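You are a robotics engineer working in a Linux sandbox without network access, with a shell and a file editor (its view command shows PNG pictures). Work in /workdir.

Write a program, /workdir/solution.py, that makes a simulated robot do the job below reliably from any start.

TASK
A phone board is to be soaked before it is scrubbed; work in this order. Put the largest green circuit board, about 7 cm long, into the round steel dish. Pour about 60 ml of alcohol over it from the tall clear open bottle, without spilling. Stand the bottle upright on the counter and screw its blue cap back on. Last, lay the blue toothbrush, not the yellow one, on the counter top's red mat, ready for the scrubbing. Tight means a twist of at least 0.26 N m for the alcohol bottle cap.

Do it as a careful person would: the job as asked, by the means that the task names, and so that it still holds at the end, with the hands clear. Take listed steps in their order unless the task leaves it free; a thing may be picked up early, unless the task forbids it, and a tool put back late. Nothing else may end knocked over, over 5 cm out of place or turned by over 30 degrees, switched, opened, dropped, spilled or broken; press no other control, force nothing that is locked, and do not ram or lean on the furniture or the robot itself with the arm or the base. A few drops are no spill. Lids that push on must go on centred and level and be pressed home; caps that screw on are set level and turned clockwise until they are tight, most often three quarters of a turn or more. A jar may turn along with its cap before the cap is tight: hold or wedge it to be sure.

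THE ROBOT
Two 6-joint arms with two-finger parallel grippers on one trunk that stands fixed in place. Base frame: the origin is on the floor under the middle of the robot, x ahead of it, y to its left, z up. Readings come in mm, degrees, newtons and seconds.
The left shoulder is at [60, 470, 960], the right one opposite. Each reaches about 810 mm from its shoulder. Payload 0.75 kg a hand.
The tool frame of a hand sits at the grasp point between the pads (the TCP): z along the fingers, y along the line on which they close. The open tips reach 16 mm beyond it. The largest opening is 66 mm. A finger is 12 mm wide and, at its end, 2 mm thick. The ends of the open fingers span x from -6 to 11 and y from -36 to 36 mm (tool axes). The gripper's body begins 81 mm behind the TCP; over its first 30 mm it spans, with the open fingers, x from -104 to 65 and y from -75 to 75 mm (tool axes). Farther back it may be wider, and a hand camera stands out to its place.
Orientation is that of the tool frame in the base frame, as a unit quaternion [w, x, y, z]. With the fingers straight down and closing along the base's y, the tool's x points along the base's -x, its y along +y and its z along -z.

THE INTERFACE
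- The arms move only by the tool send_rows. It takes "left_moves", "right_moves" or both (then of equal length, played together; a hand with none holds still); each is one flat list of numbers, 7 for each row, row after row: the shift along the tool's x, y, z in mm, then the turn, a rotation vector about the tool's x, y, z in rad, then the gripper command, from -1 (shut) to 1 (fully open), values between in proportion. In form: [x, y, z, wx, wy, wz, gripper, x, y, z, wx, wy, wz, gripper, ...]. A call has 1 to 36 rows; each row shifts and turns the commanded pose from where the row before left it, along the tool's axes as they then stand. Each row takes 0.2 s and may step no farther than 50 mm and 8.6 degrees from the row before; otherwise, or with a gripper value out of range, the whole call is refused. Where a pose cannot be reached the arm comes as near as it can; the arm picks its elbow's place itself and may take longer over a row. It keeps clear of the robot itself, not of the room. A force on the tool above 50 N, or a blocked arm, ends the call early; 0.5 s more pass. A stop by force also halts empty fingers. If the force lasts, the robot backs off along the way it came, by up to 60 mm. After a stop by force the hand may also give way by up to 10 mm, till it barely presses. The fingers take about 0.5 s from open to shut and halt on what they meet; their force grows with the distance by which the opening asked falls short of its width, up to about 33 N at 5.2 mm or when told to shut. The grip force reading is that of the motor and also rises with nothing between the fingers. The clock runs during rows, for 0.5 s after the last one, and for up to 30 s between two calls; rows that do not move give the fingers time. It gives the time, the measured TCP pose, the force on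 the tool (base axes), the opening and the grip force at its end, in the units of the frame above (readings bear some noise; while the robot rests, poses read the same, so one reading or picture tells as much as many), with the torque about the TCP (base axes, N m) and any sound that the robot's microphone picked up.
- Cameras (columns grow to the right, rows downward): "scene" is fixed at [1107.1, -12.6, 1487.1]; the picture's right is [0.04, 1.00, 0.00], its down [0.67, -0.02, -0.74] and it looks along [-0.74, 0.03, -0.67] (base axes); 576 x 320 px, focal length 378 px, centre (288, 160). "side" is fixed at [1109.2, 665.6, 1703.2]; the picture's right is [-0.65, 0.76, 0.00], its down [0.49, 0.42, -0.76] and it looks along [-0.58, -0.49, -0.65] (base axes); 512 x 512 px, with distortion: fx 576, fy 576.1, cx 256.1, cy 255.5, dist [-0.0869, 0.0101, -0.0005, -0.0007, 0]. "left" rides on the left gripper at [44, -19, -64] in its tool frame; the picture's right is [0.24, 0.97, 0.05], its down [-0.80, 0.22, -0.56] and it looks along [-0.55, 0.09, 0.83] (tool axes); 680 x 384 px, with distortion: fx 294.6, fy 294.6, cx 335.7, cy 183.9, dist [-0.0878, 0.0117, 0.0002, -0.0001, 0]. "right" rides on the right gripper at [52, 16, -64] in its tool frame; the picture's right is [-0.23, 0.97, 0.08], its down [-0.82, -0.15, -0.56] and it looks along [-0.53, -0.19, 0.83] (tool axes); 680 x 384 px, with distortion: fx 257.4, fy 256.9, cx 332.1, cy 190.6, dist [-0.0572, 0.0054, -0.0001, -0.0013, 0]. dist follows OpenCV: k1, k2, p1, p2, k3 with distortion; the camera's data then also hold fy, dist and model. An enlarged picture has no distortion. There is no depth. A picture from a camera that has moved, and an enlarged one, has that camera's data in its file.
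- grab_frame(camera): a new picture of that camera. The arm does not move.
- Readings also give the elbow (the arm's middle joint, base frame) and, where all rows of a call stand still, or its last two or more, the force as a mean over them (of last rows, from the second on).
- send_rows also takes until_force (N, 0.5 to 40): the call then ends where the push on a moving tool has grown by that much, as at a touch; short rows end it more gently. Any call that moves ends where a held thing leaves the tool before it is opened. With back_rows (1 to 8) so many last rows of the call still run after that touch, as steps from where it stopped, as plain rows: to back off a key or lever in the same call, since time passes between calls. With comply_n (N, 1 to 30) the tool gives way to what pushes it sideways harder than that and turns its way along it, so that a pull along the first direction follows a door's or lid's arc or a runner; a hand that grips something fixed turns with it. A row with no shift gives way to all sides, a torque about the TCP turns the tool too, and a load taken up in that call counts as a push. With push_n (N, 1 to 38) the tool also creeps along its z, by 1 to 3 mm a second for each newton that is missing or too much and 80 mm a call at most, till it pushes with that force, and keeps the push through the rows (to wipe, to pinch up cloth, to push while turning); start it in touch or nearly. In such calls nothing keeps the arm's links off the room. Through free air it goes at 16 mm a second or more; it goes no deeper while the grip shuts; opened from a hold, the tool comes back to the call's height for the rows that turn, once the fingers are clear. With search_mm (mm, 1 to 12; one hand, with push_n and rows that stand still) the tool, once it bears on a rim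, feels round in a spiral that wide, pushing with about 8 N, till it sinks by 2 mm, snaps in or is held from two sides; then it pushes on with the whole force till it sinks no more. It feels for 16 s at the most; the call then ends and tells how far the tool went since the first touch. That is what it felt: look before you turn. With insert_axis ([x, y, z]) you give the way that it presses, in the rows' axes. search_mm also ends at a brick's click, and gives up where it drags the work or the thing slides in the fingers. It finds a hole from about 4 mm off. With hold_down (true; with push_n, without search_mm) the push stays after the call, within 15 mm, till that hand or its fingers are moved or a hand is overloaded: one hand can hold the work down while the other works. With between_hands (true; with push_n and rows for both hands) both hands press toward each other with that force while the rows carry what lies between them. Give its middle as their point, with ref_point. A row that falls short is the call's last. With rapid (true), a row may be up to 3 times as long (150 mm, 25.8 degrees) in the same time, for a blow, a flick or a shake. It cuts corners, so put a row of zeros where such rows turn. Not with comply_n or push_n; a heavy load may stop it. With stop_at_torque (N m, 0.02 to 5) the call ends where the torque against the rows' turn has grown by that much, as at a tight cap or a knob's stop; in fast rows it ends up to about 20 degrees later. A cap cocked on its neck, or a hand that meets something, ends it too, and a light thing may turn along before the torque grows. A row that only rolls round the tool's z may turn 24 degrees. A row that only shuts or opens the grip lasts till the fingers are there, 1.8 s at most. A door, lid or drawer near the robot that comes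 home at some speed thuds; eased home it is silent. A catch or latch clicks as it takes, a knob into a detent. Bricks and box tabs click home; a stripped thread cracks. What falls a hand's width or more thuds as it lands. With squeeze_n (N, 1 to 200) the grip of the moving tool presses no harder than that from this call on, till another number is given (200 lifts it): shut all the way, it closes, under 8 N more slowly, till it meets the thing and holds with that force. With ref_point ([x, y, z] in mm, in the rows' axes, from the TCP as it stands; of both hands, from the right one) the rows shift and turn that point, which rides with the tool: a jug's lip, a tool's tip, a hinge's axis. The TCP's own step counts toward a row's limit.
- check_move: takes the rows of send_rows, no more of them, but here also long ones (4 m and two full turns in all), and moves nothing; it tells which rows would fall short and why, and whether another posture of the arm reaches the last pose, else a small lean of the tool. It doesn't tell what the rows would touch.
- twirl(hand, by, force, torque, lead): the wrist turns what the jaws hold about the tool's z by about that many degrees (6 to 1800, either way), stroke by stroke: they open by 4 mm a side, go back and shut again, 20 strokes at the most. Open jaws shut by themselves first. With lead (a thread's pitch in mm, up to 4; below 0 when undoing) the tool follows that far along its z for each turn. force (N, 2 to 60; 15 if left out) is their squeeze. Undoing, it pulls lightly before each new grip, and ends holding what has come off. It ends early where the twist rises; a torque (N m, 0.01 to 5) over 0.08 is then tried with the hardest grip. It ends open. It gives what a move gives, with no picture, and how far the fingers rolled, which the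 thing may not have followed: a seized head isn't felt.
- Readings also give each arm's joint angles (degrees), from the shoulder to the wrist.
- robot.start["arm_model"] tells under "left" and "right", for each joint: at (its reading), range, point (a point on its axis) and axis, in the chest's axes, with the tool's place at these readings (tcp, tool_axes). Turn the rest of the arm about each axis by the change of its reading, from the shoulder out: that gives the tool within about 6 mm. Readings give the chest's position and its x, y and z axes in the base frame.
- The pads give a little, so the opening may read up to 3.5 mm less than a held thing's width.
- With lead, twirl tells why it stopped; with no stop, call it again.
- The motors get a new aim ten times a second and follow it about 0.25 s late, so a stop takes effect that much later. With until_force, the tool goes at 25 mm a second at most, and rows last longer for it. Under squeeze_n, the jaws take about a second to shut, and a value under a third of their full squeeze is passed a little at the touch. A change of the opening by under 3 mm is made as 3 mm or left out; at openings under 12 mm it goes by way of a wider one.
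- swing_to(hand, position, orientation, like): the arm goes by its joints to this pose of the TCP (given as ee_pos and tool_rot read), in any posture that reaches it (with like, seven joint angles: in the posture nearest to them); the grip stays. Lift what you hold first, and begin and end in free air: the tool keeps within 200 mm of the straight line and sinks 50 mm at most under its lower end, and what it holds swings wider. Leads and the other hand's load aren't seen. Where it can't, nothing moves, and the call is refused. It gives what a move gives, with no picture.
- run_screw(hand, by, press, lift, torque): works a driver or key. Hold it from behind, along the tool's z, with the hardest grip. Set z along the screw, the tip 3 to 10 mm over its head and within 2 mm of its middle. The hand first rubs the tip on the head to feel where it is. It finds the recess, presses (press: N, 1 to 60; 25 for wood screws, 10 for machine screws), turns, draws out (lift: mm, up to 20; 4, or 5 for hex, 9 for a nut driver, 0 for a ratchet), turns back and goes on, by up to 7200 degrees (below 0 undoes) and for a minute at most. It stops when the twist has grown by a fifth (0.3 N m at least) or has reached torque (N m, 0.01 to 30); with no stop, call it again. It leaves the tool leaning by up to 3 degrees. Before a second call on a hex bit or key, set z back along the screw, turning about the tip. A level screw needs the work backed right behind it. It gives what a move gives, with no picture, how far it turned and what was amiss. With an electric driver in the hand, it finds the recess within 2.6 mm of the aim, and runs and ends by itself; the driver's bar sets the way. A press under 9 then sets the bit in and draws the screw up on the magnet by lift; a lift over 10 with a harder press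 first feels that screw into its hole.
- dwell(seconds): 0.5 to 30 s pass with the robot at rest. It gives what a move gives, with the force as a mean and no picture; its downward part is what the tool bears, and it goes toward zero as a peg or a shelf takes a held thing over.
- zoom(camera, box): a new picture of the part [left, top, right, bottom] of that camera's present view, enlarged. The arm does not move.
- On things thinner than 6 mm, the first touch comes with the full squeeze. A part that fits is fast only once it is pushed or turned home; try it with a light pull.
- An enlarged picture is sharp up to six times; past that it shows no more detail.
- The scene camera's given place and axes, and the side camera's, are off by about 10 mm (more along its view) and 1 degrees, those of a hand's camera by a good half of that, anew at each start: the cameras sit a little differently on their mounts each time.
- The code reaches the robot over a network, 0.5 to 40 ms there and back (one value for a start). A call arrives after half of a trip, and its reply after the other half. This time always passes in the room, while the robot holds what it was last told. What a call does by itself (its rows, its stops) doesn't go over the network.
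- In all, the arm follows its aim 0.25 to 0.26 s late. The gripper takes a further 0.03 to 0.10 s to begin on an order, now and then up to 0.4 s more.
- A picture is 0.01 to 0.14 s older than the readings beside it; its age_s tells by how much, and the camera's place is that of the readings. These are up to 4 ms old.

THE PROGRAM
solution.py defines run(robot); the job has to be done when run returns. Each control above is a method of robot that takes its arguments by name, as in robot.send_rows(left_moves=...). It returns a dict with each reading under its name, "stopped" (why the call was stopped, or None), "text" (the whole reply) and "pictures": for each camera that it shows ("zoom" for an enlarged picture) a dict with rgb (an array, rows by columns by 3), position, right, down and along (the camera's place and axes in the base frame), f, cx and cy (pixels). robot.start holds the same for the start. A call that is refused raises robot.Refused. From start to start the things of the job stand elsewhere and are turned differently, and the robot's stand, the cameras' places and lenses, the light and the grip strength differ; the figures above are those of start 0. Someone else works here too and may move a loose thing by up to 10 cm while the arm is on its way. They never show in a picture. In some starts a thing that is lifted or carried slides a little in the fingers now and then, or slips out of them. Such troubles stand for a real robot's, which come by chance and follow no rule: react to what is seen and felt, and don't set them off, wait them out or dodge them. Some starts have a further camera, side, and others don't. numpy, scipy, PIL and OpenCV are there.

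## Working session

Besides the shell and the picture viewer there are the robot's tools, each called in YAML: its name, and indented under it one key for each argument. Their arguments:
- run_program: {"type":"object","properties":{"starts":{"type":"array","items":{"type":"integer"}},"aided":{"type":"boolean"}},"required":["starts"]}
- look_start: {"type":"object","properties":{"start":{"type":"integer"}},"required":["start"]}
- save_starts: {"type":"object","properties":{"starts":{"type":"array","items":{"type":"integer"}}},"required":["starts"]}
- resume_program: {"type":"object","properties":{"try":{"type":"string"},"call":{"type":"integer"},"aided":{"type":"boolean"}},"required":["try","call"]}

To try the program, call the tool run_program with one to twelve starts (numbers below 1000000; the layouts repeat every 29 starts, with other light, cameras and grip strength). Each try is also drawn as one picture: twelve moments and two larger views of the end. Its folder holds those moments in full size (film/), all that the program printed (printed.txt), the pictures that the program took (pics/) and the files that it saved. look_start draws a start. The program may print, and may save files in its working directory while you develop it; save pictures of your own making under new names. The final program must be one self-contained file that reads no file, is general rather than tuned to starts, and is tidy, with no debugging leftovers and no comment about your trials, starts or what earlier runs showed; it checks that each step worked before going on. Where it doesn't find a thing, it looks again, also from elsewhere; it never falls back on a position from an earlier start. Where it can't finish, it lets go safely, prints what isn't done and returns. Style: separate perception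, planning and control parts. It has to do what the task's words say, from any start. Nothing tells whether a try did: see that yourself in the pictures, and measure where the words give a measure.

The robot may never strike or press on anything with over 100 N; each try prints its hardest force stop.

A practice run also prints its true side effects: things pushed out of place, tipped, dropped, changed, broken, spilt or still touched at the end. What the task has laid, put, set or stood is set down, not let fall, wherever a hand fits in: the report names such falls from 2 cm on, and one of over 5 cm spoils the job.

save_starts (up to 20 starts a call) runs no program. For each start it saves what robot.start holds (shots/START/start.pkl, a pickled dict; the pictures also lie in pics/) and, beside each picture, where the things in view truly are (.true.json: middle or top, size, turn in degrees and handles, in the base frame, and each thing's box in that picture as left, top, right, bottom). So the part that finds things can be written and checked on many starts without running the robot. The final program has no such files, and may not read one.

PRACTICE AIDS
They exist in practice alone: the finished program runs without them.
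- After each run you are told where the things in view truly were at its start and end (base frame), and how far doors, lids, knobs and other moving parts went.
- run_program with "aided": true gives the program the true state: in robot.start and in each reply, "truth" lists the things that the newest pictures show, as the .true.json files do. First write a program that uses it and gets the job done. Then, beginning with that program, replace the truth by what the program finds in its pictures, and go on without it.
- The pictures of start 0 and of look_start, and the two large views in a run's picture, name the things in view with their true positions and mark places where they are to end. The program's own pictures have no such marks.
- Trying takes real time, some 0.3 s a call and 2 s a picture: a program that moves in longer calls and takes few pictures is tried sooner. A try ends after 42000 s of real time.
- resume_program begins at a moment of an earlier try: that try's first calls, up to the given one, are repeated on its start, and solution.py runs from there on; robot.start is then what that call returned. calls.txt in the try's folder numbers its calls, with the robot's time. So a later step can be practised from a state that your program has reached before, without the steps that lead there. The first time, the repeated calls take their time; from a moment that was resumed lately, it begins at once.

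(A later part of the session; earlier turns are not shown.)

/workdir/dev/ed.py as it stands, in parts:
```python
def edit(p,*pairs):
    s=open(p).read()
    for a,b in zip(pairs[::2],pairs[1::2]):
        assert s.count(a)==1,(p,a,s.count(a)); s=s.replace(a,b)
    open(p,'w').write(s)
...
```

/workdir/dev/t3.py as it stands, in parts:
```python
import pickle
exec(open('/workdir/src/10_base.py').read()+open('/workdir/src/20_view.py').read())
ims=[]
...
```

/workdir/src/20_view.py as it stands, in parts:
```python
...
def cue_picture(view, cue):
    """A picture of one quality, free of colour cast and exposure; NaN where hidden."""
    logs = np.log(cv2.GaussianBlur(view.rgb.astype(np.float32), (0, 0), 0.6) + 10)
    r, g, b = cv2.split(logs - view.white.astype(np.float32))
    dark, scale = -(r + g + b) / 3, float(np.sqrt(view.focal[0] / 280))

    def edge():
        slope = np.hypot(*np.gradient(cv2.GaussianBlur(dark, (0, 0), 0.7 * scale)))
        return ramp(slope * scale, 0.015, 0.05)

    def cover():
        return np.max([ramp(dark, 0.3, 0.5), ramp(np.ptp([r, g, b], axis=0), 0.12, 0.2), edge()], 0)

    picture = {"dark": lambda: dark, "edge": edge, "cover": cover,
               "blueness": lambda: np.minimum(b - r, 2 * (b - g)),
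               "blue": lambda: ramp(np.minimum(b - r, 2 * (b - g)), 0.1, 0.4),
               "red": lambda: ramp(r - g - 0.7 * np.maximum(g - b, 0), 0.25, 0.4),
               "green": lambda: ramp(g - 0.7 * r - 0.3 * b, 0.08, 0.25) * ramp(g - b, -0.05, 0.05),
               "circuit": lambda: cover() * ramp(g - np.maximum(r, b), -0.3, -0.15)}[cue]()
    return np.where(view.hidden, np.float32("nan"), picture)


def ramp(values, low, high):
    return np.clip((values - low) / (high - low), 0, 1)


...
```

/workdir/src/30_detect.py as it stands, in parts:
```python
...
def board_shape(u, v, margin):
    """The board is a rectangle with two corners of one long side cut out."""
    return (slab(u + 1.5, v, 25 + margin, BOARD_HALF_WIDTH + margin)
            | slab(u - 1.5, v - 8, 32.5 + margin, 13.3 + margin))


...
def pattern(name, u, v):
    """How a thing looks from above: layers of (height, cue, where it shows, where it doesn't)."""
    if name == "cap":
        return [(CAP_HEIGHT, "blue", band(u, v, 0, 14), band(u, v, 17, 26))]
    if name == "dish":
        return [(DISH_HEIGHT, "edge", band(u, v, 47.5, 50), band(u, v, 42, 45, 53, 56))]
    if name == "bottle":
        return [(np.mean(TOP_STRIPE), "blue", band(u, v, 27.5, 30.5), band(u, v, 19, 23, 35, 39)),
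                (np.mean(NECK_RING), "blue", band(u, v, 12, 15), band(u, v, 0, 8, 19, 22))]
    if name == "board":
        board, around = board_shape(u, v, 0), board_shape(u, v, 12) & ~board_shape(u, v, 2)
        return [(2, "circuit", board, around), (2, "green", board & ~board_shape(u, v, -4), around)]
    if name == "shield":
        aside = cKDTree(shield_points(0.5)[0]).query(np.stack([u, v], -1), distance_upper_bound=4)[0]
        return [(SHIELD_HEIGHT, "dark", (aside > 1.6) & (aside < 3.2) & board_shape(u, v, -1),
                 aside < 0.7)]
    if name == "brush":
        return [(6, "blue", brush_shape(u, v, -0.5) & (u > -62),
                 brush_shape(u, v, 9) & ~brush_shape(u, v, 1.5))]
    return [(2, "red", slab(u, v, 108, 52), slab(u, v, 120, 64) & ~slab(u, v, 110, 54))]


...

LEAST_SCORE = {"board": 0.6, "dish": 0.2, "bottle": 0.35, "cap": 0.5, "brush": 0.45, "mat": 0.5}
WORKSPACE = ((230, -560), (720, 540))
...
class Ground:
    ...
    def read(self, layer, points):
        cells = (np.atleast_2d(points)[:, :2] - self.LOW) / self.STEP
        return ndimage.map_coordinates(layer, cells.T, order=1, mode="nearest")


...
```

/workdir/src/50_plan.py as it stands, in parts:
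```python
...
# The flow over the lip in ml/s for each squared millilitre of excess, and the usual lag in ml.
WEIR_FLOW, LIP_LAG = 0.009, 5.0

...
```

```bash
cd /workdir && cat src/70_job.py; cat dev/hook.py dev/x1.py dev/res.py dev/ed.py dev/sv.py dev/tr.py
```

```text
# ======================================================================================
# The job
# ======================================================================================

DOSE, LEAST_DOSE = 60.0, 54.0
CAP_TWIST = 0.52
# The gaps that show a good grip on each thing, and the squeeze in N.
HOLDS = {"board": ((30, 34.5), 16), "bottle": ((47, 60), 25), "cap": ((24, 32), 18),
         "brush": ((6, 18), 18)}


class Job:
    """The steps of the job. Each can be begun anew after a Trouble."""

    def __init__(self, robot):
        self.robot = robot
        self.arms = self.left, self.right = [Arm(robot, hand) for hand in HANDS]
        self.left.other, self.right.other = self.right, self.left
        self.scene = self.plan = None
        self.origins, self.mislaid = {}, set()
        self.full = self.volume = None
        self.lag, self.swept = LIP_LAG, []

    # ---- looking ---------------------------------------------------------------------

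    def survey(self):
        """Look at the counter from all round, calibrate the arms and find the things."""
        views = []
        for arm in self.arms:
            arm.swing(rest_posture(arm))
        for arm in self.arms:
            for place in SURVEY:
                arm.follow([arm.nominal.solve(mirrored(arm.hand, *place), arm.q)], 44, 7.8)
                views.append(arm.look())
            arm.follow([rest_posture(arm)], 44, 7.8)
        models, points, miss = calibrate(self.robot.start, views)[:3]
        if miss > 0.8:
            raise Trouble("the arms' pictures don't agree")
        for arm in self.arms:
            arm.model = models[arm.hand]
            for view in (view for view in views if view.hand == arm.hand):
                view.frame, view.blockers = arm.model.camera(view.q), arm.blockers(view.q, view.gap)[:4]
        rough = rough_counter_height(points)
        found = {name: locate(name, views, rough, height_doubt=5) for name in LEAST_SCORE}
        things = {name: frame for name, frame in found.items() if frame is not None}
        if "mat" not in things or len(things) < 4:
            raise Trouble(f"not found: {', '.join(found.keys() - things.keys())}")
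        counter = np.median([frame[2, 3] for name, frame in things.items() if name not in ("mat", "board")])
        for frame in things.values():
            frame[2, 3] = counter
        self.scene = Scene(counter, Ground(views, counter, things), things)
        self.plan = Planner(self.scene)
        for name in found.keys() - things.keys():
            self.seek(name)

    def seek(self, name):
        """Look for a thing from several sides: near where it was, then all over the counter."""
        free = [arm for arm in self.arms if not arm.held]
        for arm in free:
            arm.open_to(WIDEST_GAP)
        found = self.seek_near(name, free) if name in self.scene.things else None
        if found is None:
            views = []
            for arm in free:
                self.go_to_rest(*free)
                for place in SURVEY[::2]:
                    self.go(arm, arm.model.postures(mirrored(arm.hand, *place))[0])
                    views.append(arm.look())
            found = locate(name, views, self.scene.counter)
        if found is None:
            raise Trouble(f"the {name} is nowhere to be seen")
        self.scene.things[name] = found
        self.mislaid.discard(name)
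        self.go_to_rest(*free)

    def seek_near(self, name, arms):
        near, views = self.scene.things[name][:3, 3], []
        arm = min(arms, key=lambda arm: norm(arm.tool[:3, 3] - near))
        for _ in range(3):
            avoid = [heading(near - view.eye) for view in views]
            self.go(arm, self.plan.vantage(arm, near, 62, 340, avoid))
            views.append(arm.look())
            found = locate(name, views, self.scene.counter, near, 150) if views[1:] else None
            if found is not None:
                return found
        return None

    def recheck(self, name, views):
        """Update a thing's place. Returns its move as a frame, or None if plans have to be redone."""
        before = self.scene.things[name]
        found = confirm(name, views, before)
        if found is None:
            self.seek(name)
            return None
        self.scene.things[name] = found
        return found @ inverse(before) if max(apart(found, before)) < 11 else None

    def watch(self, arm, name, dip, distance):
        """A picture from some way off that shows a thing in its known place."""
        arm.open_to(WIDEST_GAP)
        for _ in range(3):
            self.go(arm, self.plan.vantage(arm, self.scene.things[name][:3, 3], dip, distance))
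            view = arm.look()
            if self.recheck(name, [view]) is not None:
                return view
        raise Trouble(f"the {name} can't be seen well")

    def on_counter(self, frame):
        """The level frame on the counter under a frame."""
        return pose(rot("z", heading(frame[:3, 0])), [*frame[:2, 3], self.scene.counter])

    # ---- moving ----------------------------------------------------------------------

    def go(self, arm, q):
        if np.abs(q - arm.goal).max() > 0.05:
            arm.follow(self.plan.route(arm, q), *((24, 6) if arm.held else (38, 7.5)))

    def go_to_rest(self, *arms):
        for arm in arms:
            self.go(arm, rest_posture(arm))

    def come_to(self, arm, name, choose):
        """Go to where a chosen approach to a thing begins; returns the pose in which it ends."""
        for _ in range(4):
            choice = choose()
            if choice.q is None:
                raise Trouble(f"the {arm.hand} hand can't get at the {name}")
            self.go(arm, choice.q)
            move = self.recheck(name, [arm.look()])
            if move is not None:
                return move @ choice.tool
        raise Trouble(f"the {name} doesn't stay in its place")

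    def take_hold(self, arm, name):
        arm.take_hold(name, self.scene.things[name], *HOLDS[name])
        self.origins[name] = self.scene.things.pop(name)

    def pick_up(self, arm, name):
        if name in self.mislaid:
            self.seek(name)
        arm.open_to(WIDEST_GAP)
        tool = self.come_to(arm, name, lambda: self.plan.pick(arm, name))
        arm.open_to(GAPS[name][0])
        arm.line(shifted(tool, 22 * UP))
        move = self.recheck(name, [arm.look()])
        if move is None:
            raise Trouble(f"the {name} was moved")
        if name == "cap":
            arm.creep(move @ tool, 0.9)
        else:
            arm.creep(shifted(move @ tool, 4 * UP), 1.1)
            arm.touch_down(move @ tool)
        self.take_hold(arm, name)
        arm.line(shifted(arm.tool, 25 * UP), mm=8)

    def grip_bottle(self, arm, choose):
        arm.open_to(WIDEST_GAP)
        tool = self.come_to(arm, "bottle", choose)
        arm.line(shifted(tool, -48 * unit(tool[:3, 2] * [1, 1, 0])))
        move = self.recheck("bottle", [arm.look()])
        if move is None:
            raise Trouble("the bottle was moved")
        arm.creep(move @ tool, 2.5)
        self.take_hold(arm, "bottle")

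    def let_go_of_bottle(self, arm):
        self.scene.things["bottle"] = self.on_counter(arm.load)
        arm.open_to(WIDEST_GAP)
        arm.line(backed_off(arm.tool), mm=10)
        arm.regain_aim()

    def let_go(self, arm, rise):
        self.scene.things[arm.held[0]] = self.on_counter(arm.load)
        self.mislaid.add(arm.held[0])
        arm.open_to(GAPS[arm.held[0]][1])
        arm.line(shifted(arm.tool, rise * UP), mm=10)

    def check_load(self, arm):
        """See how the held thing sits in the fingers."""
        found = in_fingers(arm.held[0], [arm.look(at_load=True)], arm.load, arm.tool)
        if found is not None:
            arm.held = arm.held[0], inverse(arm.tool) @ found

    def holder(self, name):
        return next((arm for arm in self.arms if arm.held and arm.held[0] == name), None)

    def set_bottle_down(self, arm, path):
        """Carry the bottle along a path that ends on the counter, and let go of it there."""
        tool = arm.model.tool(path[-1])
        arm.follow([q for q in path if arm.model.tool(q)[2, 3] > tool[2, 3] + 6], 12, 4)
        arm.creep(shifted(tool, 7 * UP), 3)
        arm.touch_down(tool)
        self.let_go_of_bottle(arm)

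    def recover(self):
        """Take stock after a Trouble and bring the hands into free air."""
        for arm in (self.right, self.left):
            arm.read(self.robot.dwell(seconds=1))
            if arm.held and arm.gap < arm.least_gap:
                self.scene.things[arm.held[0]] = self.on_counter(arm.load)
                self.mislaid.add(arm.held[0])
                arm.held = None
            height = arm.tool[2, 3] - self.scene.counter
            if arm is self.holder("bottle"):
                if "bottle" in self.scene.things:
                    continue
                arm.line(shifted(arm.tool, np.clip(self.scene.counter + 30 - arm.load[2, 3], 2, 30) * UP))
            elif arm.tool[2, 2] > -0.6 and height < BOTTLE_HEIGHT:
                arm.open_to(WIDEST_GAP)
                if norm((self.scene.things["bottle"] - arm.tool)[:2, 3]) < 50:
                    arm.line(backed_off(arm.tool), mm=10)
            else:
                if not arm.held and arm.grip == -1:
                    arm.open_to(min(arm.gap + 8, WIDEST_GAP))
                arm.follow([self.plan.raised(arm, arm.q, height + 45)], 10)
            arm.regain_aim()

    # ---- board -----------------------------------------------------------------------

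    def put_board_in_dish(self):
        arm = self.holder("board")
        if arm is None:
            arm = min(self.arms, key=lambda arm: self.plan.pick(arm, "board").cost)
            self.go_to_rest(arm.other)
            if "board" in self.mislaid and self.board_is_in(arm):
                return
            self.pick_up(arm, "board")
        self.check_load(arm)
        tool = self.come_to(arm, "dish", lambda: self.plan.place(arm, "board", arm.grasp))
        tool = tool @ arm.held[1]
        self.check_load(arm)
        arm.creep(shifted(tool @ arm.grasp, 14 * UP), 2.5)
        if arm.touch_down(tool @ arm.grasp) > 10:
            raise Trouble("the board doesn't go into the dish")
        self.let_go(arm, 60)
        if not self.board_is_in(arm):
            raise Trouble("the board isn't in the dish")

    def board_is_in(self, arm):
        view = self.watch(arm, "dish", 72, 250)
        note("in dish", view)
        inside = board_in_dish(view, self.scene.things["dish"])
        if inside:
            del self.scene.things["board"]
        return inside

    # ---- alcohol ---------------------------------------------------------------------

    def pour_alcohol(self):
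        arm = self.holder("bottle")
        if arm is None:
            self.go_to_rest(*self.arms)
            arm = self.right if self.plan.take_bottle(self.right).cost < 20 else min(
                self.arms, key=lambda arm: self.plan.take_bottle(arm).cost)
            self.grip_bottle(arm, lambda: self.plan.take_bottle(arm))
        frames = self.bring_to_dish(arm)
        if self.volume is None:
            self.volume = self.full = self.measure(arm, DOSE, 200)
            if self.volume is None:
                raise Trouble("the level in the bottle can't be seen")
        for _ in range(3):
            if self.full - self.volume >= LEAST_DOSE:
                return
            tilts = self.tip(arm, frames)
            expected = volume_after(self.volume, tilts, self.lag)
            seen = self.measure(arm, expected - 22, min(expected + 35, self.volume + 3))
            note("POURED", self.volume, expected, seen, max(tilts), self.lag, np.array(tilts)[:0], lambda: tilts)
            if seen is not None:
                self.lag = min(np.arange(-20, 40, 0.5),
                               key=lambda lag: abs(volume_after(self.volume, tilts, lag) - seen))
            self.volume = expected if seen is None else seen
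        if self.full - self.volume < LEAST_DOSE:
            raise Trouble(f"only {self.full - self.volume:.0f} ml are poured")

    def bring_to_dish(self, arm):
        """Hold the bottle upright beside the dish; returns its frames by tilt for the pour."""
        self.go_to_rest(arm.other)
        self.check_load(arm)
        frames = self.plan.pour(arm, arm.goal, arm.grasp)
        if frames is None:
            raise Trouble("the bottle can't be brought over the dish")
        arm.follow(self.plan.carry(arm, arm.goal, arm.grasp, frames(0)), 12, 4)
        self.check_load(arm)
        self.swept = arm.path([frames(tilt) @ arm.grasp for tilt in range(0, 97, 8)])[::2]
        self.go(arm.other, self.lookout(arm))
        return frames

    def lookout(self, arm, avoid=()):
        """The posture from which the other hand watches this one pour."""
        return self.plan.vantage(arm.other, apply(arm.load, 70 * UP), 52, 250, avoid, self.swept,
                                 apply(self.scene.things["dish"], DISH_HEIGHT * UP))

    def measure(self, arm, least, most):
        """The millilitres in the bottle that this arm holds upright, seen by the other; or None."""
        avoid = []
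        for _ in range(3):
            if avoid:
                self.go(arm.other, self.lookout(arm, avoid))
            view = arm.other.zoom(apply(arm.load, 1.15 * SKINS["bottle"]))
            note("level", view, arm.load)
            volume = volume_seen(view, arm.load, least, most)
            if volume is not None:
                return volume
            avoid.append(heading(arm.load[:3, 3] - view.eye))
        return None

    def tip(self, arm, frames):
        """Pour what is missing of the dose and right the bottle; returns the rows' tilts."""
        way_in, way_out = dose_tilts(self.volume, self.full - DOSE, self.lag)
        dish, tilt = self.scene.things["dish"], 0

        def turn_to(goal):
            tilts = np.linspace(tilt, goal, int(abs(goal - tilt) / 6) + 2)[1:]
            arm.line(*[frames(t) @ arm.grasp for t in tilts])
            return goal

        def rows(tilts):
            arm.play([arm.path([frames(t) @ arm.grasp])[-1] for t in tilts])
            return tilts[-1]

        try:
            for goal in (30, way_in[0] - 2):
                tilt = turn_to(goal)
                self.check_load(arm)
                found = confirm("dish", [arm.other.look()], dish)
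                if found is None or apart(found, dish)[0] > 9:
                    self.mislaid.add("dish")
                    raise Trouble("the dish was moved")
            tilt = rows(way_in)
            errors = [arm.tilt - tilt]
            note("top", tilt, arm.tilt, arm)
            tilt = rows(way_out)
        finally:
            turn_to(0)
        self.check_load(arm)
        return np.add([*way_in, *way_in[-1:] * PAUSE_ROWS, *way_out], errors[0])

    def stand_bottle(self):
        arm = self.holder("bottle")
        if arm:
            self.go_to_rest(arm.other)
            self.check_load(arm)
            path = self.plan.stand(arm, arm.grasp, self.right) or self.way_back(arm)
            self.set_bottle_down(arm, path)
            if self.recheck("bottle", [arm.look()]) is not None:
                return
        self.seek("bottle")

    def way_back(self, arm):
        """The path that returns the bottle to where it was taken from."""
        path = self.plan.carry(arm, arm.goal, arm.grasp, self.origins["bottle"])
        if path is None:
            raise Trouble("there is no place to stand the bottle")
        return path

    # ---- cap -------------------------------------------------------------------------

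    def screw_cap_on(self):
        holder, capper = self.left, self.right
        if not holder.held:
            self.go_to_rest(capper)
            self.grip_bottle(holder, lambda: self.plan.steady(holder))
            self.scene.things["bottle"] = self.on_counter(holder.load)
        if not capper.held:
            self.pick_up(capper, "cap")
        self.seat_cap(capper)
        self.tighten(capper)
        capper.open_to(WIDEST_GAP)
        capper.line(shifted(capper.tool, 26 * UP), mm=10)
        capper.regain_aim()
        view = capper.look(at_load=True)
        note("capped", view)
        confirm("cap", [view], shifted(self.scene.things["bottle"], 136 * UP))
        self.go_to_rest(capper)
        self.let_go_of_bottle(holder)
        self.go_to_rest(holder)

    def seat_cap(self, arm):
        """Set the cap on the neck, with the wrist wound back for a whole turn."""
        bottle = self.scene.things["bottle"]
        outward = heading(bottle[:3, 3] - arm.model.shoulder)

        def over_lip(height):
            turn = pointing(outward, 90, -160)
            return pose(turn, apply(bottle, (BOTTLE_HEIGHT + height) * UP) - turn @ arm.held[1][:3, 3])

        self.go(arm, arm.model.postures(over_lip(HOVER["cap"]))[0])
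        self.check_load(arm)
        for height in (14, 5):
            found, support = fit_outline("neck", [arm.look()], bottle, [3, 3, 0, 0, 0, 0], (6, 3, 1.5))
            note("neck", support, (found - bottle)[:3, 3])
            bottle = found if support > 0.4 else bottle
            arm.creep(over_lip(height), 0.3 * height)
        for rows, feel in ((6, {"push_n": 6}), (2, {"push_n": 8, "search_mm": 5})):
            arm.roll(0, rows, squeeze_n=200, **feel)
            note("seated", arm.load[2, 3] - bottle[2, 3], (arm.load - bottle)[:2, 3])
            if arm.load[2, 3] < bottle[2, 3] + BOTTLE_HEIGHT - 5.5:
                return
        raise Trouble("the cap doesn't go onto the neck")

    def tighten(self, arm):
        """Turn the seated cap home, then on in small steps until the twist shows it tight."""
        for _ in range(4):
            room = 160 - arm.q[5]
            arm.roll(room, int(room / 10) + 1, push_n=5, stop_at_torque=0.2)
            if arm.reply["stopped"]:
                twists = []
                while len(twists) < 14 and arm.q[5] < 172:
                    twists.append(arm.roll(1, 1))
                    if twists[-1] > CAP_TWIST or (len(twists) > 4 and min(twists[-4:]) > 0.4):
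                        return
            if arm.q[5] > 120:
                arm.grip = 0.3
                arm.roll(0, 3)
                arm.roll(-180, 15)
                arm.grip = -1.0
                arm.roll(0, 5)
        raise Trouble("the cap doesn't get tight")

    # ---- brush -----------------------------------------------------------------------

    def lay_brush_on_mat(self):
        arm = self.right
        if not arm.held:
            self.pick_up(arm, "brush")
        choice = self.plan.place(arm, "brush", arm.grasp)
        if choice.q is None:
            raise Trouble("the mat is out of reach")
        self.go(arm, choice.q)
        if mat_share(arm.look(), self.on_counter(choice.tool @ arm.held[1])) < 0.6:
            self.mislaid.add("mat")
            raise Trouble("the mat was moved")
        arm.creep(shifted(choice.tool, 8 * UP), 3)
        arm.touch_down(choice.tool)
        self.let_go(arm, 40)
        self.scene.things["brush"][2, 3] += 2
        view = self.watch(arm, "brush", 62, 300)
        note("on mat", view)
        if not mat_share(view, self.scene.things["brush"]) > 0.85:
            raise Trouble("the brush isn't on the mat")
        self.go_to_rest(arm)


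def run(robot):
    job = Job(robot)
    for step in (job.survey, job.put_board_in_dish, job.pour_alcohol, job.stand_bottle, job.screw_cap_on,
                 job.lay_brush_on_mat):
        note("step", step.__name__, job)
        for attempt in range(5):
            try:
                if attempt:
                    job.recover()
                    for name in job.mislaid & {"dish", "mat", "bottle"}:
                        job.seek(name)
                step()
                break
            except Trouble as trouble:
                note("TROUBLE", str(trouble))
                print(step.__name__, str(trouble)[:90])
        else:
            return


import pickle as _pk, os as _os, traceback as _tb, time as _time
np.set_printoptions(precision=1,suppress=True,linewidth=190,legacy='1.25')
_N=[]; _F=open('notes.txt','w'); _S=int(_os.getcwd().split('start')[-1].split('_')[0]) if 'start' in _os.getcwd() else 0
def _fmt(x):
    if isinstance(x,View): return f'V{x.n}'
    if isinstance(x,(float,np.floating)): return f'{x:.2f}'
    if isinstance(x,np.ndarray) and x.shape==(4,4): return str(x[:3,3])
    if isinstance(x,dict): return str(x.get('stopped'))+' | '+' / '.join(l for l in x['text'].split('\n') if not l.startswith(('left','right','chest','truth')))[:500]
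    return str(x) if not callable(x) and not isinstance(x,(Job,Arm)) else ''
_X={}
def note(tag,*a):
    if tag=='view':
        v=a[0]; v.n=len(_rec.log); _N.append((tag,v.n,v)); return
    _N.append((tag,len(_rec.log),*[('V',x.n) if isinstance(x,View) else x for x in a if not callable(x) and not isinstance(x,(Job,Arm,dict))]))
    if tag!='sent': print(len(_rec.log),_rec.t,tag,*map(_fmt,a),file=_F,flush=True)
    if tag=='step': _save(a[1],a[0])
    if tag in _X: _X[tag](*a)
def _save(job,name):
    if job.scene is None: return
    d=dict(call=len(_rec.log),arms=[{k:(v.__dict__ if isinstance(v,ArmModel) else v) for k,v in a.__dict__.items() if k not in('robot','other','reply')} for a in job.arms],scene=(job.scene.counter,job.scene.ground.__dict__,job.scene.things),job={k:v for k,v in job.__dict__.items() if k not in('robot','arms','left','right','scene','plan')})
    _pk.dump(d,open(f'state_{name}.pkl','wb'))
class _Rec:
    def __init__(s,r): s._r=r; s.log=[]; s.start=r.start; s.Refused=r.Refused; s.t=0
    def __getattr__(s,n):
        f=getattr(s._r,n)
        def g(**k):
            try: r=f(**k)
            except s.Refused as e:
                s.log.append((n,k,str(e))); raise
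            s.t=r.get('t',s.t); s.log.append((n,k,{**r,'pictures':None,'wall':_time.time()})); return r
        return g
_run=run
def run(robot):
    global _rec
    _rec=_Rec(robot)
    try: _run(_rec)
    except Exception: print(_tb.format_exc(),file=_F,flush=True); print(_tb.format_exc()[-120:])
    finally:
        _pk.dump((_rec.start,_rec.log),open('log.pkl','wb'))
        _pk.dump([(*n[:2],{k:v for k,v in n[2].__dict__.items() if k not in('cues','hidden')}) if n[0]=='view' else n for n in _N],open('notes.pkl','wb'))
def _top(tilt,t,arm):
    T={o['name']:o for o in arm.reply.get('truth') or []}; b=T.get('alcohol bottle')
    if b: note('true tilt',b['tilt'],b['foot_top_z'],b['centre'],apply(arm.load,74*UP))
    note('pouring',arm.other.look())
def _poured(*a): _N.append(('tilts',0,a[-1]()))
_X.update(top=_top,POURED=_poured)
def restore(robot,run0,step):
    import glob
    run0=glob.glob(f'/workdir/runs/{run0}_start{_S}')[0]
    robot.start=_pk.load(open(run0+'/log.pkl','rb'))[0]; d=_pk.load(open(f'{run0}/state_{step}.pkl','rb')); job=Job(robot); job.__dict__.update(d['job'])
    for a,s in zip(job.arms,d['arms']):
        for k,v in s.items():
            if k in('model','nominal'): m=ArmModel.__new__(ArmModel); m.__dict__=v; v=m
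            setattr(a,k,v)
    G=Ground.__new__(Ground); G.__dict__=d['scene'][1]; job.scene=Scene(d['scene'][0],G,d['scene'][2]); job.plan=Planner(job.scene)
    return job
def tru(arm,name):
    o=[o for o in arm.reply['truth'] if o['name']==name][0]; return np.r_[o['centre'],o['yaw'],o['tilt']]
def edit(p,*pairs):
    s=open(p).read()
    for a,b in zip(pairs[::2],pairs[1::2]):
        assert s.count(a)==1,(p,a,s.count(a)); s=s.replace(a,b)
    open(p,'w').write(s)
def cut(p,a,b,new):
    s=open(p).read(); i=s.index(a); j=s.index(b,i+1) if b else len(s); open(p,'w').write(s[:i]+new+s[j:])
exec(open('/workdir/dev/lv.py').read())
# show views: cols scale run:n,n run:tag ...
ims=[]
for a in sys.argv[3:]:
    run,w=a.split(':')
    for d in sorted(glob.glob('runs/'+run)):
        N,V=notes(d[5:])
        for x in w.split(','):
            for v in ([V[int(x)]] if x.isdigit() else list(V.values())[int(x):] if x[0]=='-' else [y for n in N if n[0]==x for y in n if isinstance(y,View)]):
                im=big(v,float(sys.argv[2])).copy(); cv2.putText(im,f'{d[14:]}:{v.n}',(4,16),0,.5,(255,255,0),2); ims.append(im)
show(ims,int(sys.argv[1]))
exec(open('/workdir/dev/lv.py').read())
# truth changes along a run
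for run in sys.argv[1:]:
    st,log=pickle.load(open(glob.glob(f'runs/{run}')[0]+'/log.pkl','rb')); last={o['name']:np.r_[o.get('centre') or o['top'],o.get('tilt',0)] for o in st['truth']}
    for i,(n,k,r) in enumerate(log):
        if isinstance(r,str): print(i+1,'REFUSED',r); continue
        for o in r.get('truth') or []:
            p=np.r_[o.get('centre') or o['top'],o.get('tilt',0)]
            if norm(p-last.get(o['name'],p))>1.5: print(i+1,r.get('t'),o['name'],p,o['yaw'])
            last[o['name']]=p
```

```bash
cd /workdir && cat > tmp/e.py <<'EOF'
exec(open('dev/ed.py').read())
edit('src/20_view.py','''               "green": lambda: ramp(g - 0.7 * r - 0.3 * b, 0.08, 0.25) * ramp(g - b, -0.05, 0.05),
''','')
edit('src/30_detect.py','''        board, around = board_shape(u, v, 0), board_shape(u, v, 12) & ~board_shape(u, v, 2)
        return [(2, "circuit", board, around), (2, "green", board & ~board_shape(u, v, -4), around)]
''','''        return [(2, "circuit", board_shape(u, v, 0), board_shape(u, v, 12) & ~board_shape(u, v, 2))]
''','"board": 0.6,','"board": 0.5,')
edit('src/50_plan.py','0.009, 5.0','0.009, 8.0')
EOF
python tmp/e.py && cat src/*.py dev/hook.py dev/x1.py > solution.py && python -c "import ast;ast.parse(open('solution.py').read())" && free -m && du -sh runs && df -h . | tail -1
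```

```text
               total        used        free      shared  buff/cache   available
Mem:            3984         302        3428          13         475        3682
Swap:              0           0           0
1.5G	runs
/dev/vda        252G  3.1G   79G   4% /
```

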